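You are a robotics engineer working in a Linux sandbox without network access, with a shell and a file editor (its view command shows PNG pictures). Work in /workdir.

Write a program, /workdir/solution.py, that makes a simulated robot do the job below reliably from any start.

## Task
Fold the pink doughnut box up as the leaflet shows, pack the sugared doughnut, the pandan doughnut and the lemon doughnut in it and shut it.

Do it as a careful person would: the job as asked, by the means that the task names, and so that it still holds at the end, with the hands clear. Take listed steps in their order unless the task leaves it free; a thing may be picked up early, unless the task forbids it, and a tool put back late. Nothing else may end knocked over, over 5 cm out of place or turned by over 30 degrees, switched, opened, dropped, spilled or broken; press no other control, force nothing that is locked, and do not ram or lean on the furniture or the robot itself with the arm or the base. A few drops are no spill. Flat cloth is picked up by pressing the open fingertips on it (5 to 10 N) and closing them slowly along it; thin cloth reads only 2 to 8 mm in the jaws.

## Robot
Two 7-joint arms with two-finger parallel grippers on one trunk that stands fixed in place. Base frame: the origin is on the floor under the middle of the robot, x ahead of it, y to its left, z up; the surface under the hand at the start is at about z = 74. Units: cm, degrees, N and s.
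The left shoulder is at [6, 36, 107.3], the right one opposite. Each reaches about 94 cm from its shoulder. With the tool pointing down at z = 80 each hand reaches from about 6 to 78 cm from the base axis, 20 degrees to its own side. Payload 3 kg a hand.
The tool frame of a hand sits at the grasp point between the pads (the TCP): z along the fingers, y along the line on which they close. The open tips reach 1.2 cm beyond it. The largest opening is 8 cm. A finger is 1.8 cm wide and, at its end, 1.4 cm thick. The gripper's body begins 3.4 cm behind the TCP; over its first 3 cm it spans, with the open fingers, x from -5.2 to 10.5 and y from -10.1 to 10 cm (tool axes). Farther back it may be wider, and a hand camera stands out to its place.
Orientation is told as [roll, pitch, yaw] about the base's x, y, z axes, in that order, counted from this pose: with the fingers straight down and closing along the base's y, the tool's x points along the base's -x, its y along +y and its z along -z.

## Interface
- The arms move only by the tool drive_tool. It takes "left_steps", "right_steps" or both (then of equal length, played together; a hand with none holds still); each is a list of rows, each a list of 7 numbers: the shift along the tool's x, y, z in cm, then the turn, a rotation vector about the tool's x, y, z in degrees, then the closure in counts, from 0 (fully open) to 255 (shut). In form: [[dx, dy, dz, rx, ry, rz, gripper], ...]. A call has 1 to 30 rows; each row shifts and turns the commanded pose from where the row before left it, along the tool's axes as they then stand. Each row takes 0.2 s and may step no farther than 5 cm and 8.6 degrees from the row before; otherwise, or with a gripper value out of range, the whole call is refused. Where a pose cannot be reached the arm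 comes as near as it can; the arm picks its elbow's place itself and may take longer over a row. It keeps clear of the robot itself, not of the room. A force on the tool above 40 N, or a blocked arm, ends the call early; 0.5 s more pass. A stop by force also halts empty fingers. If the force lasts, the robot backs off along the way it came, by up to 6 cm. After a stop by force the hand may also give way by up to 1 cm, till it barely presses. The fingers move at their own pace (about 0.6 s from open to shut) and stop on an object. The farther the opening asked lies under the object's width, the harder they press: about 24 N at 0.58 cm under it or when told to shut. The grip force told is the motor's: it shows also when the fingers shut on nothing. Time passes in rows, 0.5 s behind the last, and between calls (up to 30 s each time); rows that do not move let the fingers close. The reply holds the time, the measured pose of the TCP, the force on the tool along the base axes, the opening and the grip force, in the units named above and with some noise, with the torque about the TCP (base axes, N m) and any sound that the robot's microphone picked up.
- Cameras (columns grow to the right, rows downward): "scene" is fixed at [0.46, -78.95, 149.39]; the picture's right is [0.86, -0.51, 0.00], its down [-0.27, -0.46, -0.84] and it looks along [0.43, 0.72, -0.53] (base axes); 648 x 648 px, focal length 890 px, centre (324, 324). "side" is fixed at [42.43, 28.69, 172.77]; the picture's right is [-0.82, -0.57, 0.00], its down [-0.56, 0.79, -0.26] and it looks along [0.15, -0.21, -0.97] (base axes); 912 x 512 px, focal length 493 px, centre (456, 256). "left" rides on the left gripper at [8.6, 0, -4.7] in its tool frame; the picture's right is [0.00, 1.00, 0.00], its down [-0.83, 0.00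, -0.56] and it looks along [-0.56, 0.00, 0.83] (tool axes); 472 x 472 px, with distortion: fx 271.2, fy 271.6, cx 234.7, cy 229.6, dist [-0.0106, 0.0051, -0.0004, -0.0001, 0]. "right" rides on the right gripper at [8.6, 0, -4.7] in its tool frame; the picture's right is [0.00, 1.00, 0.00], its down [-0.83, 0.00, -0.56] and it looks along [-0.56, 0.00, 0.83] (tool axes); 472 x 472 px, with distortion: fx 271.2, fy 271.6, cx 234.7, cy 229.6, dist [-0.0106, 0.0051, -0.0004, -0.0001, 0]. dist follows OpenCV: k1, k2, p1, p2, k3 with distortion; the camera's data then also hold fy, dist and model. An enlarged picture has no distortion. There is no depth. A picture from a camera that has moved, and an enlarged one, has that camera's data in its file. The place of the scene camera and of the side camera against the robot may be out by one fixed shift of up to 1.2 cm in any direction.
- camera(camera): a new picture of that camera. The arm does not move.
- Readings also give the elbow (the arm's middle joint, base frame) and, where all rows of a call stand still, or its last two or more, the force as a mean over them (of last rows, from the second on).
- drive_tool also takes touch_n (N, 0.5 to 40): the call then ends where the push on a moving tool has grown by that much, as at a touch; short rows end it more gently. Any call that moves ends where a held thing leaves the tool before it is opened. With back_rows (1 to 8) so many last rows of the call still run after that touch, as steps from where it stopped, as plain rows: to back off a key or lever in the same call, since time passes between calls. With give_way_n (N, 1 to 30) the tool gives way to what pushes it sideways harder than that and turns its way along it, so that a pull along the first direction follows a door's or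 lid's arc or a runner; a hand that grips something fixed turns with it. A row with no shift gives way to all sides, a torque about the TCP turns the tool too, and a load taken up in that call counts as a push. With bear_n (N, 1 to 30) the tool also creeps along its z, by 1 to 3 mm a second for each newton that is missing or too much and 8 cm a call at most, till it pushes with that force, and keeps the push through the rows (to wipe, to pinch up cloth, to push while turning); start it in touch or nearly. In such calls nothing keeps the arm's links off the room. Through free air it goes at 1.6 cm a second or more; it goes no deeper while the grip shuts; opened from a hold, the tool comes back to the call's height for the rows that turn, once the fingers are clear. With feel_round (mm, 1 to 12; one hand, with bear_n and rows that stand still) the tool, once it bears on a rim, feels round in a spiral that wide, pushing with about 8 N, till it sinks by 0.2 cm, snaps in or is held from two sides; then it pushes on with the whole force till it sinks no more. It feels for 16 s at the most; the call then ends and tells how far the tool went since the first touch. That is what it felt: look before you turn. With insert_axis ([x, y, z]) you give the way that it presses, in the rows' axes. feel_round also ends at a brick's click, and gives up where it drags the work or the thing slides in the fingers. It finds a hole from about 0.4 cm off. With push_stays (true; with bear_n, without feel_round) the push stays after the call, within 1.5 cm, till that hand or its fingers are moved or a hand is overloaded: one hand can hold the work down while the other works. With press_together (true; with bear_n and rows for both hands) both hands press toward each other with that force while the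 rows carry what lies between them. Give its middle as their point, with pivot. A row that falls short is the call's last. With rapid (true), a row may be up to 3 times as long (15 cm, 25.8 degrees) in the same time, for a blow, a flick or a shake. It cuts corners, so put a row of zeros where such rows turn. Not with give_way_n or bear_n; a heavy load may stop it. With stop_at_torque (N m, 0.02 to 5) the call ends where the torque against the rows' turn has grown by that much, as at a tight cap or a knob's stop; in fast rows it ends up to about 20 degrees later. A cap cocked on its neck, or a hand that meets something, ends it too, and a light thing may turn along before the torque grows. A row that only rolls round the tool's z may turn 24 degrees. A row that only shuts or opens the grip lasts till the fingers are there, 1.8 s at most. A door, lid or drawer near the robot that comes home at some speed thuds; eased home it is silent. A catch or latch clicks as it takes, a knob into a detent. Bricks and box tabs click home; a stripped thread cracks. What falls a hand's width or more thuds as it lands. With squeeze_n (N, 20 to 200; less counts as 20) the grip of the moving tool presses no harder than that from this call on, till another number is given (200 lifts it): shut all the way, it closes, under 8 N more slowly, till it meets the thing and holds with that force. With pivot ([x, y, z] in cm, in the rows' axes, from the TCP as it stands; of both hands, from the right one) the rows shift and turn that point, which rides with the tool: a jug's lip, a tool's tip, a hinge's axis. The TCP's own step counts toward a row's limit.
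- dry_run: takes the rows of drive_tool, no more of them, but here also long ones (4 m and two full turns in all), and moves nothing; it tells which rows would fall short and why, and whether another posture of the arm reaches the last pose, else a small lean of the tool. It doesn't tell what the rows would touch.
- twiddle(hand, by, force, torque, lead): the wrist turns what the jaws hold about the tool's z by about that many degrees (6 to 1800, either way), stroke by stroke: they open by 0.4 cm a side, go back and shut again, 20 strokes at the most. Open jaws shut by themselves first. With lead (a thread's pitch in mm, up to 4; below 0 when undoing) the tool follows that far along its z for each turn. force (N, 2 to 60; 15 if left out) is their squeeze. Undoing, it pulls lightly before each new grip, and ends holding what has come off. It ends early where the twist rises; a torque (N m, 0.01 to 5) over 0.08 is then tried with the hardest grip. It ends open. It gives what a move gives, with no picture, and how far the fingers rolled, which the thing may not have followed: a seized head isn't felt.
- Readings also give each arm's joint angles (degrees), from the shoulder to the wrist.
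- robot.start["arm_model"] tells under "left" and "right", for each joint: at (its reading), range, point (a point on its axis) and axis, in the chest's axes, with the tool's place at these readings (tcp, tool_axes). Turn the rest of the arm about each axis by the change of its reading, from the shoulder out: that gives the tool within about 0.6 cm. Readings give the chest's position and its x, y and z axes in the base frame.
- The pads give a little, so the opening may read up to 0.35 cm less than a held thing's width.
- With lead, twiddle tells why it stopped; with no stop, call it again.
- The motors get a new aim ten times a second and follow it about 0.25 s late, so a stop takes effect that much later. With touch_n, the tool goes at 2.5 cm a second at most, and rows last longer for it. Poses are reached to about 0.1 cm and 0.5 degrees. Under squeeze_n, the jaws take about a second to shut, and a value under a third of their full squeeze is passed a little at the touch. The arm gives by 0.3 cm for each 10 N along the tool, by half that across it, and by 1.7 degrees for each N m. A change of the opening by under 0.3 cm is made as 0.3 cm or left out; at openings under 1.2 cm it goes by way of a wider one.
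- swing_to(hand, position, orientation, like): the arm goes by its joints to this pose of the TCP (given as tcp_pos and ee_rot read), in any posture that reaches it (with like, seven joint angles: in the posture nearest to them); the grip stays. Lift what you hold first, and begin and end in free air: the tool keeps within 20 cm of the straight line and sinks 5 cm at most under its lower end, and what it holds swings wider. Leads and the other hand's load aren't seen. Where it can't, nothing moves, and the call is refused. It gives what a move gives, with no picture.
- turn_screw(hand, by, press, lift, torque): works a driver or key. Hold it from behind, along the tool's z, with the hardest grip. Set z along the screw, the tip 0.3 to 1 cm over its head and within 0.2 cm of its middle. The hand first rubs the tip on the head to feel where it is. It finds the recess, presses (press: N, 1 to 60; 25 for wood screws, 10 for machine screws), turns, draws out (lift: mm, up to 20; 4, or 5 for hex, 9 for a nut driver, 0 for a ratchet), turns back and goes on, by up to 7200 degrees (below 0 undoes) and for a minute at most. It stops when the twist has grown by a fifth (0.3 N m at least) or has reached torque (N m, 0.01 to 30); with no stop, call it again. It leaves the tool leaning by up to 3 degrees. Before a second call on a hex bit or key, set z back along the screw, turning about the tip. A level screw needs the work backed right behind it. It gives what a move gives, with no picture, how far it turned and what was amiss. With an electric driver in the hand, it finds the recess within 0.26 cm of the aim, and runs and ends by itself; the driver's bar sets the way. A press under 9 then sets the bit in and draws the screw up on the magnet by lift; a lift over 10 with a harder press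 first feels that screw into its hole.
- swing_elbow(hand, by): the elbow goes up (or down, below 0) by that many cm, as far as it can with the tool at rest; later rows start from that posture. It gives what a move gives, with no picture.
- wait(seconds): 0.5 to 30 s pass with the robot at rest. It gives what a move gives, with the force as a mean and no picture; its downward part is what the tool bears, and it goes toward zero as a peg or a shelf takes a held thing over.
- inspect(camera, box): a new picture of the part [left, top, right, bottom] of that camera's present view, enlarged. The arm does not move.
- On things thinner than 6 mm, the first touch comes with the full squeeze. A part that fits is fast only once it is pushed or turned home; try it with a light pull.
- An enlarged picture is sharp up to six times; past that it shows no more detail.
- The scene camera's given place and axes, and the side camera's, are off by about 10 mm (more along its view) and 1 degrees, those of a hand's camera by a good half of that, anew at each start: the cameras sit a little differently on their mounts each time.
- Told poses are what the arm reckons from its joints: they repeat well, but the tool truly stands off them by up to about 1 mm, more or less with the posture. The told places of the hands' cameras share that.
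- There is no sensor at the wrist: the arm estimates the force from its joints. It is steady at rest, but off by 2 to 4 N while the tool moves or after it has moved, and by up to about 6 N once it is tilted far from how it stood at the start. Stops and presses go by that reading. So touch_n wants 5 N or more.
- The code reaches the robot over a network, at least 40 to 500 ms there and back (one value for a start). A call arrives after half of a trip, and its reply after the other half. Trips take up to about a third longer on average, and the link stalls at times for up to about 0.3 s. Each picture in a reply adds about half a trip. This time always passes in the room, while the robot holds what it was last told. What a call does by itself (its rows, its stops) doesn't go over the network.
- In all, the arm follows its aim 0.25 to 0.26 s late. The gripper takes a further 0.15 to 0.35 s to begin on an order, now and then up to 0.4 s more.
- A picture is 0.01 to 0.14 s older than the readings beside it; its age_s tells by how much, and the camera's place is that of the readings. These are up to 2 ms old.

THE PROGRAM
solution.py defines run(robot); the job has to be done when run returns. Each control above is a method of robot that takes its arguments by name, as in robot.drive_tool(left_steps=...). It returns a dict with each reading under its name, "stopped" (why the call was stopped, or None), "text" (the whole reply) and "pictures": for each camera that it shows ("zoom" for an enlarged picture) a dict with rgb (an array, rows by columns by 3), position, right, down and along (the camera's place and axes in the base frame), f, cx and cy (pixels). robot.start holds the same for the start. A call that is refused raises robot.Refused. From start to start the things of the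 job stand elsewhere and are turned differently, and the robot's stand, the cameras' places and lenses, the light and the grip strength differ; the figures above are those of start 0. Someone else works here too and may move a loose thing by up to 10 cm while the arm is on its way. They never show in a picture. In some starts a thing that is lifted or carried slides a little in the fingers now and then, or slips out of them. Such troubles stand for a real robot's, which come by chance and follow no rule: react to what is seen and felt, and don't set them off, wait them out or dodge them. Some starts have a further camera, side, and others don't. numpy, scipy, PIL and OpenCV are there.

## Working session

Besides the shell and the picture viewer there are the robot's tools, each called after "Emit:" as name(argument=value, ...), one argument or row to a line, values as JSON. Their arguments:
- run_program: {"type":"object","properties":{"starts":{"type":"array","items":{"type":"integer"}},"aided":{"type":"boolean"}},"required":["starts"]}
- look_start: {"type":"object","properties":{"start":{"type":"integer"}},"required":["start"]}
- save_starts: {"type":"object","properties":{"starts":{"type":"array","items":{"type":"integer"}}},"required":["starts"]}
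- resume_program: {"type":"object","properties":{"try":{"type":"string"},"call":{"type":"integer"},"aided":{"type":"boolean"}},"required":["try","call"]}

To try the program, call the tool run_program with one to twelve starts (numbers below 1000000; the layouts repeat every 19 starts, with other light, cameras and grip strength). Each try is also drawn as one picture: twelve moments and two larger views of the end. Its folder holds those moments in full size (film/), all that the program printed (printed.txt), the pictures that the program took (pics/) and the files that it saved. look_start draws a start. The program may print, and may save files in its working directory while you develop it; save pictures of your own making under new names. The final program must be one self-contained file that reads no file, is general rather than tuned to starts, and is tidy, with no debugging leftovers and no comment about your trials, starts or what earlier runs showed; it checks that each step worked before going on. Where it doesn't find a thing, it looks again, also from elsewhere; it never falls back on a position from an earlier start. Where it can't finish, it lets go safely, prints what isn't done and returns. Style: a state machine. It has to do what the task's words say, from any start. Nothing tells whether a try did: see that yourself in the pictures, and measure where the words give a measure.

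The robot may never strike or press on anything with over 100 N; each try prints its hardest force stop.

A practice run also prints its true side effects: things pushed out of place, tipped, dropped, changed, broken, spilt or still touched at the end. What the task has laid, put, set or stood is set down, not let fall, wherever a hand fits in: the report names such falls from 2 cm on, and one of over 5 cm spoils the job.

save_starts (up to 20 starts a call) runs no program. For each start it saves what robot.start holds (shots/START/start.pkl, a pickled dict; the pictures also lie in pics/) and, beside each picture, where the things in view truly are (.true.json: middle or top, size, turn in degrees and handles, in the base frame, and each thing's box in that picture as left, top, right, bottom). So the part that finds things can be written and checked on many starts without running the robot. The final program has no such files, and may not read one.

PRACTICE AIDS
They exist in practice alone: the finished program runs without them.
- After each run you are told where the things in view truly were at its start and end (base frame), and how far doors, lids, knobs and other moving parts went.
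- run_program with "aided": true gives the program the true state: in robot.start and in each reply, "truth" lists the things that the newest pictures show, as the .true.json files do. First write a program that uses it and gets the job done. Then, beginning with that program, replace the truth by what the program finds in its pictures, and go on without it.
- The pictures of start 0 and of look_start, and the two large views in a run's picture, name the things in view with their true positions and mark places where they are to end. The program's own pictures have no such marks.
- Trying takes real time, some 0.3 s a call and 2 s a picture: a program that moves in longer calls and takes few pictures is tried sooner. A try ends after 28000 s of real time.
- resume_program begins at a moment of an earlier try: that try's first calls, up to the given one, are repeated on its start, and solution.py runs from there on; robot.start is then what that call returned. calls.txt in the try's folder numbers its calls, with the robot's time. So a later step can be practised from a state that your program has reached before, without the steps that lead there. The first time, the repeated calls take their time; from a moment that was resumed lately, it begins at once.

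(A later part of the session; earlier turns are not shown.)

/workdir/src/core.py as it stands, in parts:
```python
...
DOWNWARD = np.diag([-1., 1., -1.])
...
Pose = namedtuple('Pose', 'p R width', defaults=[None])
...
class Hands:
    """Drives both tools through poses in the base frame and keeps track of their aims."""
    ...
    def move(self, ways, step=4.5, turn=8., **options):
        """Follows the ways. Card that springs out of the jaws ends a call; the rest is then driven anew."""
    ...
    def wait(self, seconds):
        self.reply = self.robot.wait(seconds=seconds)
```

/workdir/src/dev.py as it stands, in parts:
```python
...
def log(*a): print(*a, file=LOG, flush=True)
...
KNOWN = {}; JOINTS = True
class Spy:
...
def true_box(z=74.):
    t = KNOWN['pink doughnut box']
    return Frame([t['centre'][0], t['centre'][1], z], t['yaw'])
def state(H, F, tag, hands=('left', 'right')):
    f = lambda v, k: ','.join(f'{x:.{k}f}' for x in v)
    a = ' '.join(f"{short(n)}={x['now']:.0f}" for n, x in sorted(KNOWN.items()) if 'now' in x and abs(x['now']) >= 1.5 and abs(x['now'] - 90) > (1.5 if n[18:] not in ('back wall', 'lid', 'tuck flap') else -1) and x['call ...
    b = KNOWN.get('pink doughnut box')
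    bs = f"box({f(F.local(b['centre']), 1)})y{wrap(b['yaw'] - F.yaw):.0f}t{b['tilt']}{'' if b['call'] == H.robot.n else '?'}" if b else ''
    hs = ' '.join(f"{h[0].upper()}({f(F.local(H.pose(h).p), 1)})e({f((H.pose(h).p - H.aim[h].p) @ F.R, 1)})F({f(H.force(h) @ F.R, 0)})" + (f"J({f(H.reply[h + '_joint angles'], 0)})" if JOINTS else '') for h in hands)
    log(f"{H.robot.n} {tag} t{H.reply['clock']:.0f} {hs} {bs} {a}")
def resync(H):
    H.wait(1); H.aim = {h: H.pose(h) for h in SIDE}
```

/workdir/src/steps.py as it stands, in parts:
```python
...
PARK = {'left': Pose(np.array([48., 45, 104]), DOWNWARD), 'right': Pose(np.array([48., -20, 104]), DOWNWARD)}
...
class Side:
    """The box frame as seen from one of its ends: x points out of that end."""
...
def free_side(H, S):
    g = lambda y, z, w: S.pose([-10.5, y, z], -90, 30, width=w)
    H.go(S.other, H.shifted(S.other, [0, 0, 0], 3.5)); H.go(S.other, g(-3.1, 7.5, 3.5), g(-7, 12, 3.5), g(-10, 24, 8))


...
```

View /tmp/a.png

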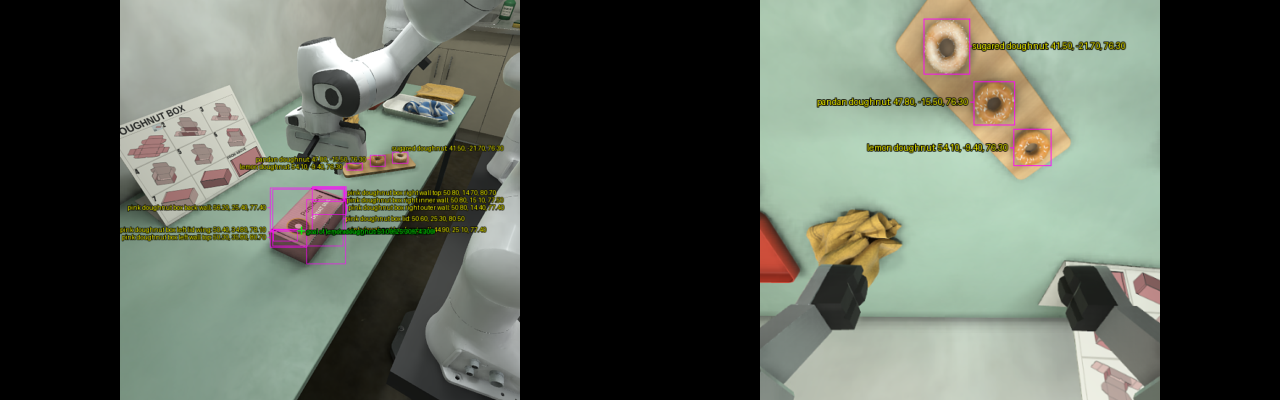

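```bash
cd /workdir; ls; cat build.sh lg; wc -l src/*; cat src/core.py
```

```text
__pycache__
build.sh
clear.py
lg
lib0.py
lib1.py
mont.py
ortho.py
pics
rect.py
runs
shots
solution.py
src
start0
#!/bin/bash
cd /workdir/src && cat "$@" > ../solution.py && python3 -m py_compile ../solution.py
#!/bin/bash
cut -c1-${1:-200} $(ls -d /workdir/runs/* | tail -1)/log.txt
  141 src/core.py
   35 src/dev.py
   12 src/exp.py
  310 src/steps.py
  498 total
import re
import numpy as np
import cv2
from collections import namedtuple
from scipy.optimize import least_squares
from scipy.spatial.transform import Rotation

# ---------------------------------------------------------------- geometry
UP = np.array([0., 0., 1.])
DOWNWARD = np.diag([-1., 1., -1.])
SIDE = {'left': -1, 'right': 1}
OTHER = {'left': 'right', 'right': 'left'}
Pose = namedtuple('Pose', 'p R width', defaults=[None])


class Trouble(Exception):
    """A step did not work."""


def sin(a):
    return np.sin(np.radians(a))


def cos(a):
    return np.cos(np.radians(a))


def unit(v):
    v = np.asarray(v, float)
    return v / np.linalg.norm(v)


def about(axis, angle):
    return Rotation.from_rotvec(unit(axis) * np.radians(angle)).as_matrix()


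def wrap(a):
    return (a + 180) % 360 - 180


class Frame:
    """A level frame that stands on the table."""

    def __init__(self, origin, yaw):
        self.o, self.yaw, self.R = np.array(origin, float), float(yaw), about(UP, yaw)

    def world(self, p):
        return self.o + np.asarray(p, float) @ self.R.T

    def local(self, p):
        return (np.asarray(p, float) - self.o) @ self.R

    def child(self, x, y, yaw=0):
        return Frame(self.world([x, y, 0]), self.yaw + yaw)

    def pose(self, p, camera, lean=0, toward=None, at=(0, 0, 0), width=None):
        """The tool pose that has its point `at` on p. Upright, the hand has its camera on the
        bearing `camera`; from there it leans by `lean` to the bearing `toward`."""
        toward = camera if toward is None else toward
        R = self.R @ about([-sin(toward), cos(toward), 0], lean) @ about(UP, camera - 180) @ DOWNWARD
        return Pose(self.world(p) - R @ np.asarray(at, float), R, width)


# ---------------------------------------------------------------- motion
class Hands:
    """Drives both tools through poses in the base frame and keeps track of their aims."""

    def __init__(self, robot):
        self.robot, self.reply, self.heard = robot, robot.start, 0
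        self.closure = {h: self.counts(self.width(h)) for h in SIDE}
        self.aim = {h: self.pose(h) for h in SIDE}

    @staticmethod
    def counts(width):
        return int(round(255 * (1 - np.clip(width, 0, 8) / 8)))

    def pose(self, hand):
        R = Rotation.from_euler('xyz', self.reply[hand + '_ee_rot'], degrees=True).as_matrix()
        return Pose(np.array(self.reply[hand + '_tcp_pos'], float), R @ DOWNWARD)

    def force(self, hand):
        return np.array(self.reply[hand + '_wrist_force'], float)

    def width(self, hand):
        return float(self.reply[hand + '_grip_width'])

    def cut(self, ways, step, turn):
        """Cuts the ways into poses one row apart, in step with each other."""
        legs = max(len(w) for w in ways.values())
        ways = {h: [self.aim[h]] + list(w) + [w[-1]] * (legs - len(w)) for h, w in ways.items()}
        poses = {h: [] for h in ways}
        for i in range(legs):
            shift = {h: w[i + 1].p - w[i].p for h, w in ways.items()}
            spin = {h: Rotation.from_matrix(w[i].R.T @ w[i + 1].R).as_rotvec() for h, w in ways.items()}
            n = max(max(np.linalg.norm(shift[h]) / step, np.degrees(np.linalg.norm(spin[h])) / turn) for h in ways)
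            n = max(1, int(np.ceil(n - 1e-6)))
            for h, w in ways.items():
                poses[h] += [Pose(w[i].p + shift[h] * k / n, w[i].R @ Rotation.from_rotvec(spin[h] * k / n).as_matrix(),
                                  w[i + 1].width) for k in range(1, n + 1)]
        return poses

    def rows(self, hand, poses):
        rows, last, closure = [], self.aim[hand], self.closure[hand]
        for pose in poses:
            closure = closure if pose.width is None else self.counts(pose.width)
            spin = Rotation.from_matrix(last.R.T @ pose.R).as_rotvec(degrees=True)
            rows.append([*map(float, last.R.T @ (pose.p - last.p)), *map(float, spin), closure])
            last = pose
        return rows

    def move(self, ways, step=4.5, turn=8., **options):
        """Follows the ways. Card that springs out of the jaws ends a call; the rest is then driven anew."""
        poses = self.cut(ways, step, turn)
        while any(poses.values()):
            rows = {h: self.rows(h, p[:30]) for h, p in poses.items()}
            self.reply = self.robot.drive_tool(**{h + '_steps': r for h, r in rows.items()}, **options)
            self.heard += self.reply['text'].count('click')
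            stopped, short = self.reply['stopped'], 'short' in self.reply['text']
            done = int(re.search(r'row (\d+)', stopped).group(1)) if stopped and 'row ' in stopped else 30
            for h, r in rows.items():
                self.closure[h], self.aim[h] = r[:done][-1][6], poses[h][:done][-1]._replace(width=None)
            poses = {h: p[done:] for h, p in poses.items()}
            if stopped or short:
                meant, self.aim = self.aim, {h: self.pose(h) for h in SIDE}
                if short or 'held thing' not in stopped:
                    raise Trouble(stopped or 'a pose is out of reach')
                poses = self.cut({h: [meant[h]] + poses.get(h, []) for h in SIDE}, step, turn)

    def reaches(self, ways):
        """Tells whether the arms could follow the ways; nothing moves."""
        rows = {h + '_steps': self.rows(h, p) for h, p in self.cut(ways, 400, 180).items()}
        return 'short' not in self.robot.dry_run(**rows)['text']

    def go(self, hand, *poses, **options):
        self.move({hand: poses}, **options)

    def shifted(self, hand, by, width=None):
        return Pose(self.aim[hand].p + np.asarray(by, float), self.aim[hand].R, width)

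    def wait(self, seconds):
        self.reply = self.robot.wait(seconds=seconds)
```

```bash
cd /workdir; cat src/dev.py; cat src/steps.py; cat src/exp.py
```

```text
# ---------------------------------------------------------------- development only
np.set_printoptions(precision=2, suppress=True, linewidth=200)
LOG = open('log.txt', 'w')
def log(*a): print(*a, file=LOG, flush=True)
SH = {'pink doughnut box ': '', 'right ': 'R', 'left ': 'L', 'lid wing': 'wing', 'wall top': 'top', ' wall': '', ' ear': 'E', ' flap': ''}
def short(n):
    for a, b in SH.items(): n = n.replace(a, b)
    return n
KNOWN = {}; JOINTS = True
class Spy:
    def __init__(s, r):
        s.r = r; s.start = r.start; s.Refused = r.Refused; s.n = 0; s.note(r.start)
    def note(s, rep):
        for t in rep.get('truth', []): KNOWN[t['name']] = dict(t, call=s.n)
    def __getattr__(s, k):
        f = getattr(s.r, k)
        def g(*a, **kw):
            rep = f(*a, **kw); s.n += 1; s.note(rep)
            odd = [l for l in rep['text'].split('\n') if k != 'dry_run' and ('short' in l or 'sound' in l or 'heard' in l or 'microphone' in l or l.startswith('stopped'))]
            if odd: log('   !', s.n, ' '.join(odd)[:260])
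            return rep
        return g
def true_box(z=74.):
    t = KNOWN['pink doughnut box']
    return Frame([t['centre'][0], t['centre'][1], z], t['yaw'])
def state(H, F, tag, hands=('left', 'right')):
    f = lambda v, k: ','.join(f'{x:.{k}f}' for x in v)
    a = ' '.join(f"{short(n)}={x['now']:.0f}" for n, x in sorted(KNOWN.items()) if 'now' in x and abs(x['now']) >= 1.5 and abs(x['now'] - 90) > (1.5 if n[18:] not in ('back wall', 'lid', 'tuck flap') else -1) and x['call'] == H.robot.n)
    b = KNOWN.get('pink doughnut box')
    bs = f"box({f(F.local(b['centre']), 1)})y{wrap(b['yaw'] - F.yaw):.0f}t{b['tilt']}{'' if b['call'] == H.robot.n else '?'}" if b else ''
    hs = ' '.join(f"{h[0].upper()}({f(F.local(H.pose(h).p), 1)})e({f((H.pose(h).p - H.aim[h].p) @ F.R, 1)})F({f(H.force(h) @ F.R, 0)})" + (f"J({f(H.reply[h + '_joint angles'], 0)})" if JOINTS else '') for h in hands)
    log(f"{H.robot.n} {tag} t{H.reply['clock']:.0f} {hs} {bs} {a}")
def resync(H):
    H.wait(1); H.aim = {h: H.pose(h) for h in SIDE}

# ---------------------------------------------------------------- folding
TIP = 1.25
HALF = 0.125
PARK = {'left': Pose(np.array([48., 45, 104]), DOWNWARD), 'right': Pose(np.array([48., -20, 104]), DOWNWARD)}


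def ramp(a, *knots):
    return float(np.interp(a, knots[0::2], knots[1::2]))


def raised(pose, by):
    return Pose(pose.p + UP * by, pose.R, pose.width)


def turned(pose, axis, angle, centre):
    Q = about(axis, angle)
    return Pose(centre + Q @ (pose.p - centre), Q @ pose.R, pose.width)


def underside(r, a, y=0.):
    """The point at radius r on the outer face of a panel that stands at angle a, in its hinge's frame."""
    return [r * cos(a) + HALF * sin(a), y, HALF + r * sin(a) - HALF * cos(a)]


def pusher(hinge, reach, a, lean, overlap):
    """Shut fingers behind a panel of that reach: its edge lies on their flank, later their tip on its face."""
    if a < 90 - lean:
        return hinge.pose(underside(reach, a), 0, lean, at=(-0.88, 0, TIP - overlap), width=0)
    return hinge.pose(underside(reach - overlap, a), 0, lean, at=(-0.88, 0, TIP), width=0)


class Lift:
    """Walks the shut fingertips down the cut edge of a flat panel, corner by corner, till it lies on their flank."""
    HALF, STEP = 1.38, 0.55
    YAW, ROLL = np.degrees(np.arcsin([0.2 / HALF, STEP / 2 / HALF]))

    def __init__(self, hinge, reach, push, more, leaned=1.8):
        self.hinge, self.reach, self.push, self.more, self.leaned = hinge, reach, push, more, leaned

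    def corner(self, k, x, z, yaw, roll, lean=0, up=0):
        return self.hinge.pose([x, k * self.HALF, z], yaw, np.hypot(roll, lean), np.degrees(np.arctan2(-roll, lean)),
                               at=(-0.88, -k * self.HALF, TIP - up), width=0)

    def ready(self):
        return self.corner(1, self.reach + 1, 2.5, self.YAW, 0)

    def walk(self, H, hand, note):
        far, near = self.reach + .6, self.reach - self.push
        H.go(hand, self.corner(1, far, .4, self.YAW, 0), step=.4)
        H.go(hand, self.corner(1, far, -.03, self.YAW, 0), self.corner(1, near, -.03, self.YAW, 0), step=0.15); note('push')
        top = self.STEP + .2
        H.go(hand, self.corner(1, near - self.more / 3, top, self.YAW, self.ROLL), self.corner(1, near - self.more / 2, top, 0, self.ROLL),
             self.corner(-1, near - self.more, .2, -self.YAW, self.ROLL), step=.2, turn=3); note('walk')

    def at(self, height, ease=0., overlap=STEP):
        x = np.sqrt(self.reach ** 2 - height ** 2) - self.push - self.more + ease
        k = ramp(height, .7, 1, 1.4, 0)
        return self.corner(-1, x, height + .2, -self.YAW * k, self.ROLL * k, ramp(height, .6, 0, self.leaned, 27), overlap)


def grip_pose(hand, box, x=0., z=3.9, width=0, lean=0):
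    return box.pose([x, -5.7, z], 180 if hand == 'left' else 0, lean, width=width)


def pinch_front(H, hand, box, note, x=0., press=0., lean=0):
    g = lambda z, w: grip_pose(hand, box, x, z, w, lean)
    H.go(hand, g(26, 4), g(9, 4))
    H.go(hand, g(3.9 + press, 4), g(3.9 + press, 0), step=1.5)
    if press:
        H.go(hand, g(3.9 + press, 0), g(3.9, 0), step=.2)
    note('pinch')


def drag(H, hand, goals, note, x=0.):
    H.go(hand, *[grip_pose(hand, F, x) for F in goals], step=1.5, turn=5); note('dragged')


def let_go(H, hand, park=True):
    H.go(hand, H.shifted(hand, [0, 0, 0], 3)); H.go(hand, H.shifted(hand, [0, 0, 6]), H.shifted(hand, [0, 0, 22]), *[PARK[hand]] * park)


def holder(box, x, y, bearing, lean, depth):
    """Open fingers that press on the card with the lower edges of their tips."""
    return box.pose([x, y, 2 * HALF - depth], bearing, lean, at=(.88, 0, TIP), width=8)


def raise_front(H, box, note):
    front = box.child(3.0, -5.65, -90)
    lift = Lift(front, 6.5, .7, .3)
    base = lambda d: holder(box, -2.5, 3.8, 135, 25, d)
    H.move({'left': [base(-20), base(-1)], 'right': [raised(lift.ready(), 18), lift.ready()]})
    H.go('left', base(.55), step=.3); note('hold')
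    lift.walk(H, 'right', note)
    H.go('right', *[lift.at(6.5 * sin(a), ramp(a, 25, 0, 45, .5), ramp(a, 25, .55, 60, 1.3)) for a in (6, 7.5, 9, 11, 13, 15, 17, 19, 22, 25, 28, 31, 35, 40, 45, 50, 55, 60)]); note('up')
    H.go('right', *[pusher(front, 6.5, a, 27, 1.0) for a in (50, 40, 30, 20)], step=1); note('rest')


def crease_front(H, box, note, top, seconds):
    front = box.child(3.0, -5.65, -90)
    wall = lambda d: holder(box, -4, 9.5, 135, 25, d)
    H.go('left', H.shifted('left', [0, 0, 2]), wall(-1.5), wall(-.6)); H.go('left', wall(.7), step=0.3); note('rehold')
    way = lambda a: pusher(front, 6.5, a, ramp(a, 70, 27, 120, 15), 1.3)
    H.go('right', *map(way, np.arange(25, top + 1, 5)), step=1); note(f'to{top}')
    for _ in range(seconds // 30): H.wait(30)
    H.go('right', *map(way, np.arange(top - 5, 59, -10)), step=1.5); note('back')
    H.move({'right': [H.shifted('right', [0, 0, 20]), PARK['right']], 'left': [wall(-22), PARK['left']]}); note('end')


def fold_back(H, box, note, start, top, seconds):
    R = 23.35
    hinge = lambda a: box.child(ramp(a, 66, 4.5, 100, -1), 5.65, 90)
    hold = lambda d: holder(box, 20, 0, 0, 25, d)
    lean = lambda a: ramp(a, 120, 27, 140, 18)
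    way = lambda a: pusher(hinge(a), R, a, lean(a), R - ramp(a, 95, 20, 110, 17, 120, 12, 128, 8, 134, 5.5))
    if start < 20:
        lift = Lift(hinge(0), R, .5, .25)
        H.move({'right': [hold(-25), hold(-8), hold(-1)], 'left': [raised(lift.ready(), 20), raised(lift.ready(), 8), lift.ready()]})
        H.go('right', hold(.7), step=.3); note('hold')
        lift.walk(H, 'left', note)
        H.go('left', *[lift.at(h) for h in (.8, 1, 1.2, 1.4, 1.6, 1.8, 2.2, 2.8, 3.4, 4, 5, 6, 7, 8.5, 10)]); note('up')
        first = lambda a: pusher(hinge(a), R - ramp(a, 30, .6, 70, .2), a, 27, ramp(a, 35, .55, 55, 1.2, 64, 1.2, 75, 3))
        H.go('left', *map(first, range(30, 76, 5)), step=1.5); note('to75')
        start = 80
    else:
        first = pusher(hinge(start), 26, start, 27, 3)
        H.move({'right': [hold(-25), hold(-1), hold(-1)], 'left': [Pose(np.array([*first.p[:2], 104]), first.R, 0), first, way(start)]})
        H.go('right', hold(.7), step=.3); note('hold')
    H.go('left', *map(way, [*range(start, 96, 5), *range(100, 121, 4), *range(122, top + 1, 2)]), step=1.5); note('top')
    for _ in range(seconds // 30): H.wait(30)
    H.go('left', *map(way, [*range(top - 4, 99, -4), 90, 80, 70]), step=2.5); note('rest')
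    H.go('left', raised(way(70), 8), raised(way(70), 12), raised(PARK['left'], 4))
    H.go('right', hold(-12), hold(-28), PARK['right']); note('end')


class Side:
    """The box frame as seen from one of its ends: x points out of that end."""

    def __init__(self, box, hand):
        self.box, self.hand, self.other, self.k = box, hand, OTHER[hand], SIDE[hand]

    def bearing(self, b):
        return b if self.k > 0 else 180 - b

    def pose(self, p, camera, lean=0, toward=None, at=(0, 0, 0), width=None):
        toward = camera if toward is None else toward
        return self.box.pose([self.k * p[0], p[1], p[2]], self.bearing(camera), lean, self.bearing(toward), (at[0], self.k * at[1], at[2]), width)


def hold_front(H, S, note, x=-5.5, press=.35, lean=20):
    g = lambda y, z, w: S.pose([x, y, z + lean / 40], 180, lean, width=w)
    H.go(S.other, g(-7.5, 26, 7), g(-7.5, 9, 7))
    H.go(S.other, g(-7.2, 4.2 + press, 7), g(-5.7, 4.2 + press, 5), g(-5.7, 4.2 + press, 0), step=1.5)
    if press:
        H.go(S.other, g(-5.7, 4.2 + press, 0), g(-5.7, 4.2, 0), step=.2)
    note('pinch')


def front_ear(H, S, note, top=150, seconds=20):
    def way(e, z=3.7):
        n = np.array([-sin(e), cos(e)])
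        touch = np.array([10.5, -5.65]) + 3.4 * np.array([cos(e), sin(e)]) - HALF * n
        return S.pose([*touch, z], -90, at=(-.88 * np.clip(cos(e) * 3, -1, 1), 4 + ramp(e, 0, .7, 20, 2.2), 0), width=8)
    H.go(S.hand, S.pose([26, -8, 22], -90, width=8), raised(way(-35), 5)); H.go(S.hand, way(-35), step=2)
    for A in (range(-20, 91, 10), range(100, top + 1, 10)):
        H.go(S.hand, *map(way, A), step=1); note(f'ear{A[-1]}')
    H.wait(seconds)
    H.go(S.hand, *map(way, range(top - 10, 49, -10)), step=1.5); note('rest')
    H.go(S.hand, S.pose([26, -5, 12], -90, width=8))


def back_ear(H, S, note, top=155, seconds=20, erect=False):
    LEAN = 69

    def way(e):
        r = 4.4 / cos(min(e, 0) / 2) if e < 10 else ramp(e, 10, 4.4, 60, 3.9, 120, 2.8)
        touch = np.array([10.5, 5.65]) + r * np.array([cos(e), -sin(e)]) + HALF * np.array([sin(e), cos(e)])
        return S.pose([*touch, 4.1], 180, LEAN, 0, at=(.88, -1.38 * np.clip(cos(e) * 2, -1, 1), TIP), width=0)
    near = lambda x, y, z, w=0: S.pose([x, y, z], 180, LEAN, 0, width=w)
    H.go(S.hand, S.pose([26, 0, 16], -90, width=0), S.pose([26, 4, 12], -135, 35, 0), near(21, 10, 6)); note('near')
    H.go(S.hand, way(-45), step=1.5); note('behind')
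    for A in (range(-30, 91, 10), range(95, 121, 5), range(125, top + 1, 5)):
        H.go(S.hand, *map(way, A), step=1); note(f'ear{A[-1]}')
    H.wait(seconds)
    H.go(S.hand, *map(way, range(top - 10, 49, -10)), step=1.5); note('rest')
    if erect:
        H.go(S.hand, near(17, 4, 4.5, 3), near(17, 11.5, 4.5), near(10, 11.5, 4.5, 3), step=2); note('behind wall')
        H.go(S.hand, near(10, 8.3, 4.5, 3), step=.5); note('erect')
        H.go(S.hand, near(10, 10, 4.5, 3), near(21, 10, 6), step=2); note('erected')
    else:
        H.go(S.hand, near(21, 2, 6))
    H.go(S.hand, S.pose([26, 0, 12], -135, 35, 0), S.pose([28, 0, 16], -90)); note('away')


def lift_flap(H, S, note):
    R = 13.58
    hinge = S.box.child(S.k * 10.82, 0, S.bearing(0))
    lift = Lift(hinge, R, .5, .25, 4.5)
    H.go(S.hand, raised(lift.ready(), 12), lift.ready())
    lift.walk(H, S.hand, note)
    H.go(S.hand, *[lift.at(h) for h in (.8, 1, 1.2, 1.4, 1.6, 1.8, 2.2, 2.8, 3.4, 4, 5, 6)]); note('up')
    H.go(S.hand, *[pusher(hinge, R - ramp(a, 30, .6, 70, .2), a, 27, ramp(a, 35, .55, 55, 1.2)) for a in range(30, 71, 5)], step=1.5); note('to70')
    H.wait(15)
    H.go(S.hand, *[pusher(hinge, R, a, 27, 1.5) for a in range(60, 29, -10)], step=1.5); note('rest')
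    H.go(S.hand, S.pose([27, 0, 8], 0, 20), S.pose([30, 0, 12], -90, width=8)); note('away')


def roll_flap(H, S, note):
    def pose(x, z, lean, at, width):
        upright = S.pose([x, -.8, z], -90, lean, 0, at, width)
        return turned(upright, S.box.R[:, 0], 8, S.box.world([0, -.8, z]))

    def rising(a):
        x, _, z = underside(13.4, a)
        return pose(10.82 + x, z, ramp(a, 30, 0, 60, 20), (0, 5.38, TIP - 1.6), 8)

    def rolling(a, width=8):
        x, _, z = underside(ramp(a, 110, 4.6, 180, 4, 210, 3.4), a)
        return pose(10.35 + x, ramp(a, 180, 7, 230, 6.55) + z, ramp(a, 130, 20, 200, 0), (0, width / 2 + ramp(a, 150, 1.38, 190, 0), TIP), width)
    H.go(S.hand, pose(25.5, 6.6, 0, (0, 5.38, TIP - 1.6), 8), rising(29), step=2)
    for name, A in (('to85', map(rising, range(35, 86, 5))), ('to140', map(rolling, range(110, 141, 10))), ('to180', map(rolling, range(150, 181, 10))), ('to200', map(rolling, (190, 200)))):
        H.go(S.hand, *A, step=1); note(name)
    H.go(S.hand, *[rolling(200, w) for w in (7.5, 7, 6.5, 6, 5.5, 5, 4.5, 4.1)], step=1); note('backed')
    for x, z, w in ((9.05, 4.0, 3.8), (9.6, 3.8, 2.6), (10.1, 3.9, 1.5), (10.4, 4.0, 0), (10.4, 4.0, .9), (10.4, 3.1, .9), (10.4, 3.2, 2.2)):
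        H.go(S.hand, pose(x, z, 0, (0, 0, 0), w), step=.4)
        H.wait(.5); note(f'clamp{w} {H.width(S.hand)}')
    H.go(S.hand, pose(10.4, 9, 0, (0, 0, 0), 3), S.pose([24, -3, 14], -90)); note('away')


def hold_side(H, S, note, press=.3):
    g = lambda y, z, w: S.pose([-10.5, y, z], -90, 30, width=w)
    H.go(S.other, g(-10, 24, 4.5), g(-6, 10, 4.5))
    H.go(S.other, g(-3.1, 7, 4.5), g(-3.1, 5.2 + press, 4.5), g(-3.1, 5.2 + press, 0), step=1.5)
    H.go(S.other, g(-3.1, 5.2 + press, 0), g(-3.1, 5.2, 0), step=.2); note('pinch')


def free_side(H, S):
    g = lambda y, z, w: S.pose([-10.5, y, z], -90, 30, width=w)
    H.go(S.other, H.shifted(S.other, [0, 0, 0], 3.5)); H.go(S.other, g(-3.1, 7.5, 3.5), g(-7, 12, 3.5), g(-10, 24, 8))


def fold_wing(H, S, note, top=156, seconds=20, lid=5.9):
    LEAN = 80

    def way(e):
        r = ramp(e, 60, 4.3, 120, 3.4)
        w = min(6.5, r * sin(e) + .3 + ramp(e, 110, 2.8, top, 0)) if e > 90 else ramp(e, 30, 2, 70, 6.5)
        touch = [9.7 + r * cos(e) + HALF * sin(e), lid - r * sin(e) + HALF * cos(e), 13.2]
        return S.pose(touch, 180, LEAN, 0, at=(.88, -w / 2 - ramp(e, 70, 1.38, 110, 0), TIP), width=w)
    H.go(S.hand, S.pose([28, 0, 18], -90, width=2), S.pose([26, 5, 17], -135, 40, 0), S.pose([21, 10.5, 13.4], 180, LEAN, 0)); note('near')
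    H.go(S.hand, way(-30), step=1.5); note('behind')
    for A in (range(-20, 91, 10), range(100, 131, 10), (138, 146, top)):
        H.go(S.hand, *map(way, A), step=1); note(f'wing{A[-1]} {H.width(S.hand)}')
    H.wait(seconds); note('held')
    H.go(S.hand, *map(way, (140, 120, 100, 80)), step=1.5); note('rest')
    H.go(S.hand, S.pose([21, 4, 13.4], 180, LEAN, 0), S.pose([26, 0, 17], -135, 40, 0), S.pose([28, 0, 18], -90)); note('away')


def fold_tuck(H, S, note, back=65, top=130, seconds=20, y=5.85):
    def way(L, t, r=4.7, width=0):
        p = [4, y - 10.95 * sin(L) - r * sin(L + t), 6.63 + 10.95 * cos(L) + r * cos(L + t)]
        return S.pose(p, 0, L + t, -90, width=width)
    H.go(S.hand, S.pose([26, 0, 32], -90, width=7), way(0, 0, 13, 7))
    H.go(S.hand, way(0, 0, 4.7, 7), way(0, 0), step=1.5); H.wait(.5); note(f'pinch {H.width(S.hand)}')
    for K in (np.linspace(0, .5, 11), np.linspace(.5, 1, 11)):
        H.go(S.hand, *[way(-back * k, top * k) for k in K], step=1, turn=5); note('turn')
    H.wait(seconds); note('held')
    L, t = -.6 * back, .6 * top
    H.go(S.hand, *[way(-back + k * (L + back), top + k * (t - top)) for k in np.linspace(0, 1, 8)], step=1); note('eased')
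    H.go(S.hand, way(L, t, 4.7, 5)); H.go(S.hand, way(L, t, 12, 5), S.pose([20, -2, 30], -45)); note('away')




def shut_lid(H, S, note, start=(-36, 77), y=5.55, x=-3):
    W, r, LAST = 5., 3., 68
    along = lambda a: np.array([0, -sin(a), cos(a)])
    hinge = np.array([x, y, 6.63])
    L0, t0 = start
    tuck = lambda L: ramp(L, L0, t0, 0, 95, 30, 114, 56, 114, LAST, 104)

    def straddle(L, lift=0):
        t = tuck(L)
        touch = hinge + 10.95 * along(L) + r * along(L + t) + (HALF + lift) * along(L + t - 90)
        depth = HALF - (touch - hinge) @ along(L - 90)
        lean = max(-5, L - np.degrees(np.arccos(min(1, depth / W))))
        return S.pose(touch, 0, lean, -90, at=(0, W / 2 + ramp(L + t - lean, 75, 1.38, 105, 0), TIP), width=W), lean

    pose, leaned = straddle(LAST)
    tip = S.box.local(pose.p + pose.R @ [0, -S.k * W / 2, TIP])
    radius = np.hypot(*(tip - hinge)[1:])

    def press(L):
        touch = hinge + (radius + ramp(L, LAST, 0, 90, 1)) * along(L) + HALF * along(L - 90)
        return S.pose(touch, 0, ramp(L, LAST, leaned, 78, 2, 88, -5), -90, at=(0, -W / 2, TIP), width=W)
    H.go(S.hand, raised(straddle(L0, 2)[0], 10), straddle(L0, 1.5)[0]); note('near')
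    for A in (np.arange(L0, 1, 4), range(4, 31, 4), range(32, 46, 3), range(48, 57, 2), range(58, LAST + 1, 2)):
        H.go(S.hand, *[straddle(L)[0] for L in A], step=.7); note(f'L{A[-1]}')
    for A in ((70, 72, 74, 76), (78, 82, 86), (88, 90, 92)):
        H.go(S.hand, *map(press, A), step=.5); note(f'L{A[-1]}')
    H.wait(30); note('held')
    H.go(S.hand, *[raised(press(92), z) for z in (.5, 1, 1.5)], step=.3); note('eased')
    H.go(S.hand, raised(press(92), 14)); note('away')
    H.wait(30); note('later')


def hold_rim(H, S, note, depth=.95):
    g = lambda z: S.pose([-10.95, 0, 6.77 + z], 180, 38, at=(-.88 + .7, 0, TIP), width=8)
    H.go(S.other, raised(g(0), 16), g(1.5))
    H.go(S.other, g(.3), g(-depth), step=.3); note('rim')

def run(robot):
    H = Hands(Spy(robot)); box = true_box()
    note = lambda tag: state(H, box, tag, ['left'])
    S = Side(box, 'left'); H.closure['right'] = 255; note('start')
    fold_tuck(H, S, note)
    free_side(H, S); resync(H)
    box = true_box(); S = Side(box, 'left')
    hold_rim(H, S, note)
    shut_lid(H, S, note)
    H.go('right', raised(H.aim['right'], 10), PARK['right']); note('end')
    robot.camera(camera='scene')
```

```bash
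cd /workdir; cat > src/exp.py <<'EOF'

def run(robot):
    H = Hands(Spy(robot)); box = true_box()
    note = lambda tag: state(H, box, tag)
    S = Side(box, 'left'); H.closure['right'] = 255; note('start')
    free_side(H, S); resync(H)
    H.move({'left': [PARK['left']._replace(width=8)], 'right': [Pose(np.array([48., -15, 104]), DOWNWARD, 8)]}); note('parked')
    for c in ('scene', 'right', 'left'): robot.camera(camera=c)
    H.wait(.5)
    for n, t in KNOWN.items():
        if 'now' not in t: log(n, t)
EOF
./build.sh core.py dev.py steps.py exp.py; ls runs | tail -8; cat shots/5/pics/*scene*.true.json | head -c 3000
```

```text
046_start5
047_start5
048_start5
049_start5
050_start5
051_start5
052_start5
053_start5
{"time_s": 0.0, "things": [{"name": "pink doughnut box", "centre": [43.1, 25.9, 74.1], "size": [21.6, 11.3, 0.3], "yaw": -90.0, "tilt": 0, "foot_top_z": [74.0, 74.3], "box": [279, 344, 400, 451]}, {"name": "sugared doughnut", "centre": [41.5, -21.7, 76.3], "size": [5.4, 5.2, 2.2], "yaw": -46.0, "tilt": 0, "foot_top_z": [75.2, 77.4], "box": [441, 246, 466, 264]}, {"name": "pink doughnut box inside", "top": [43.5, 25.9, 74.3], "size": [17.2, 8.6], "yaw": -90.0}, {"name": "pandan doughnut", "centre": [47.8, -15.5, 76.3], "size": [5.4, 5.2, 2.2], "yaw": -46.0, "tilt": 0, "foot_top_z": [75.2, 77.4], "box": [405, 251, 429, 269]}, {"name": "lemon doughnut", "centre": [54.1, -9.4, 76.3], "size": [5.4, 5.2, 2.2], "yaw": -46.0, "tilt": 0, "foot_top_z": [75.2, 77.4], "box": [367, 256, 392, 275]}, {"name": "pink doughnut box front wall", "centre": [34.2, 25.8, 74.1], "moves": "turns", "axis": [0.0, 1.0, 0.0], "pivot": [37.4, 25.8, 74.1], "now": 0.0, "shut_open": [90.0, 0.0], "box": [341, 366, 433, 468]}, {"name": "pink doughnut box back wall", "centre": [52.0, 25.9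, 74.1], "moves": "turns", "axis": [0.0, -1.0, 0.0], "pivot": [48.7, 25.9, 74.1], "now": -0.0, "shut_open": [90.0, 0.0], "box": [249, 333, 344, 420]}, {"name": "pink doughnut box left outer wall", "centre": [43.0, 40.0, 74.1], "moves": "turns", "axis": [1.0, 0.0, 0.0], "pivot": [43.0, 36.7, 74.1], "now": -0.0, "shut_open": [90.0, 0.0], "box": [254, 421, 340, 484]}, {"name": "serving board", "centre": [47.8, -15.5, 74.6], "size": [10.0, 27.0, 1.2], "yaw": -46.0, "tilt": 0, "foot_top_z": [74.0, 75.2], "box": [354, 246, 479, 288]}, {"name": "pink doughnut box left front ear", "centre": [34.3, 38.8, 74.1], "handles": [[34.6, 40.8, 74.1]], "moves": "turns", "axis": [1.0, 0.0, 0.0], "pivot": [34.1, 36.3, 74.1], "now": -0.0, "shut_open": [90.0, 0.0], "box": [326, 450, 377, 490]}, {"name": "pink doughnut box left back ear", "centre": [51.8, 38.9, 74.1], "handles": [[51.4, 40.8, 74.1]], "moves": "turns", "axis": [1.0, 0.0, 0.0], "pivot": [52.0, 36.4, 74.1], "now": 0.0, "shut_open": [90.0, 0.0], "box": [238, 404, 279, 441]}, {"name": "pink doughnut box left wall top", "centre": [43.0, 43.5, 74.1], "moves": "turns", "axis": [1.0, 0.0, 0.0], "pivot": [43.0, 43.2, 74.1], "now": 0.0, "shut_open": [90.0, 0.0], "box": [254, 450, 315, 485]}, {"name": "pink doughnut box right outer wall", "centre": [43.2, 11.8, 74.1], "moves": "turns", "axis": [-1.0, 0.0, 0.0], "pivot": [43.1, 15.0, 74.1], "now": -0.0, "shut_open": [90.0, 0.0], "box": [345, 324, 415, 365]}, {"name": "pink doughnut box left inner wall", "centre": [43.0, 47.1, 74.1], "handles": [[43.0, 49.5, 74.1]], "moves": "turns", "axis": [1.0, 0.0, 0.0], "pivot": [43.0, 43.9, 74.1], "now": 0.0, "shut_open": [90.0, 0.0], "box": [229, 453, 313, 520]}, {"name": "pink doughnut box right front ear", "centre": [34.4, 12.8, 74.1], "handles": [[34.8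, 10.9, 74.1]], "moves": "turns", "axis": [-1.0, 0.0, 0.0], "pivot": [34.2, 15.3, 74.1], "now": -0.0, "shut_open": [90.0, 0.0
```

Emit:
resume_program(
  try="049_start5",
  call=188,
  aided=true,
)

```text
start 5: the program ran to its end; ended at 777 s after 8 calls; force stops 0; side effects: none; picture: runs/054_start5/film.png
truly, at the start (base frame, cm): pink doughnut box middle [43.1, 25.9, 74.1], turned -90.0 degrees; sugared doughnut middle [41.5, -21.7, 76.3], turned -46.0 degrees; pink doughnut box inside top [43.5, 25.9, 74.3], turned -90.0 degrees; pandan doughnut middle [47.8, -15.5, 76.3], turned -46.0 degrees; lemon doughnut middle [54.1, -9.4, 76.3], turned -46.0 degrees; pink doughnut box front wall middle [34.2, 25.8, 74.1], turned to 0.0 degrees (shut 90.0, open 0.0); pink doughnut box back wall middle [52.0, 25.9, 74.1], turned to -0.0 degrees (shut 90.0, open 0.0); pink doughnut box left outer wall middle [43.0, 40.0, 74.1], turned to -0.0 degrees (shut 90.0, open 0.0); serving board middle [47.8, -15.5, 74.6], turned -46.0 degrees; pink doughnut box left front ear middle [34.3, 38.8, 74.1], turned to -0.0 degrees (shut 90.0, open 0.0); pink doughnut box left back ear middle [51.8, 38.9, 74.1], turned to 0.0 degrees (shut 90.0, open 0.0); pink doughnut box left wall top middle [43.0, 43.5, 74.1], turned to 0.0 degrees (shut 90.0, open 0.0); pink doughnut box right outer wall middle [43.2, 11.8, 74.1], turned to -0.0 degrees (shut 90.0, open 0.0); pink doughnut box left inner wall middle [43.0, 47.1, 74.1], turned to 0.0 degrees (shut 90.0, open 0.0); pink doughnut box right front ear middle [34.4, 12.8, 74.1], turned to -0.0 degrees (shut 90.0, open 0.0); pink doughnut box lid middle [60.7, 25.9, 74.1], turned to -0.0 degrees (shut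 90.0, open 0.0)
truly, at the end (base frame, cm): pink doughnut box middle [50.9, 25.1, 74.1], turned -90.0 degrees; sugared doughnut middle [41.5, -21.7, 76.3], turned -46.0 degrees; pink doughnut box inside top [51.3, 25.1, 74.3], turned -90.0 degrees; pandan doughnut middle [47.8, -15.5, 76.3], turned -46.0 degrees; lemon doughnut middle [54.1, -9.4, 76.3], turned -46.0 degrees; pink doughnut box left lid wing middle [57.9, 34.7, 86.5], turned to 92.9 degrees (shut 90.0, open 0.0); pink doughnut box left wall top middle [50.8, 35.6, 80.7], turned to 87.3 degrees (shut 90.0, open 0.0); pink doughnut box tuck flap middle [61.3, 25.1, 91.7], turned to 77.1 degrees (shut 90.0, open 0.0); pink doughnut box left outer wall middle [50.8, 35.9, 77.4], turned to 89.6 degrees (shut 90.0, open 0.0); pink doughnut box left inner wall middle [50.8, 35.2, 77.5], turned to 92.1 degrees (shut 90.0, open 0.0); serving board middle [47.8, -15.5, 74.6], turned -46.0 degrees; pink doughnut box lid middle [59.9, 25.1, 85.1], turned to -35.8 degrees (shut 90.0, open 0.0); pink doughnut box front wall middle [45.2, 25.0, 77.4], turned to 89.9 degrees (shut 90.0, open 0.0); pink doughnut box back wall middle [56.6, 25.1, 77.4], turned to 89.1 degrees (shut 90.0, open 0.0); pink doughnut box right lid wing middle [58.0, 15.4, 86.5], turned to 90.4 degrees (shut 90.0, open 0.0); pink doughnut box right wall top middle [50.9, 14.5, 80.7], turned to 82.7 degrees (shut 90.0, open 0.0)
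truly, parts that move: pink doughnut box front wall turns from 90 (shut) to 0 (open) degrees: 0 at the start, 0 to 89.9 on the way, 89.9 at the end; pink doughnut box back wall turns from 90 (shut) to 0 (open) degrees: -0 at the start, -0 to 89.1 on the way, 89.1 at the end; pink doughnut box left outer wall turns from 90 (shut) to 0 (open) degrees: -0 at the start, -0 to 89.6 on the way, 89.6 at the end; pink doughnut box left front ear turns from 90 (shut) to 0 (open) degrees: -0 at the start, -0 to -0 on the way, -0 at the end; pink doughnut box left back ear turns from 90 (shut) to 0 (open) degrees: 0 at the start, 0 to 0 on the way, 0 at the end; pink doughnut box left wall top turns from 90 (shut) to 0 (open) degrees: 0 at the start, 0 to 87.3 on the way, 87.3 at the end; pink doughnut box right outer wall turns from 90 (shut) to 0 (open) degrees: -0 at the start, -0 to 89.7 on the way, 89.6 at the end; pink doughnut box left inner wall turns from 90 (shut) to 0 (open) degrees: 0 at the start, 0 to 92.1 on the way, 92.1 at the end
```

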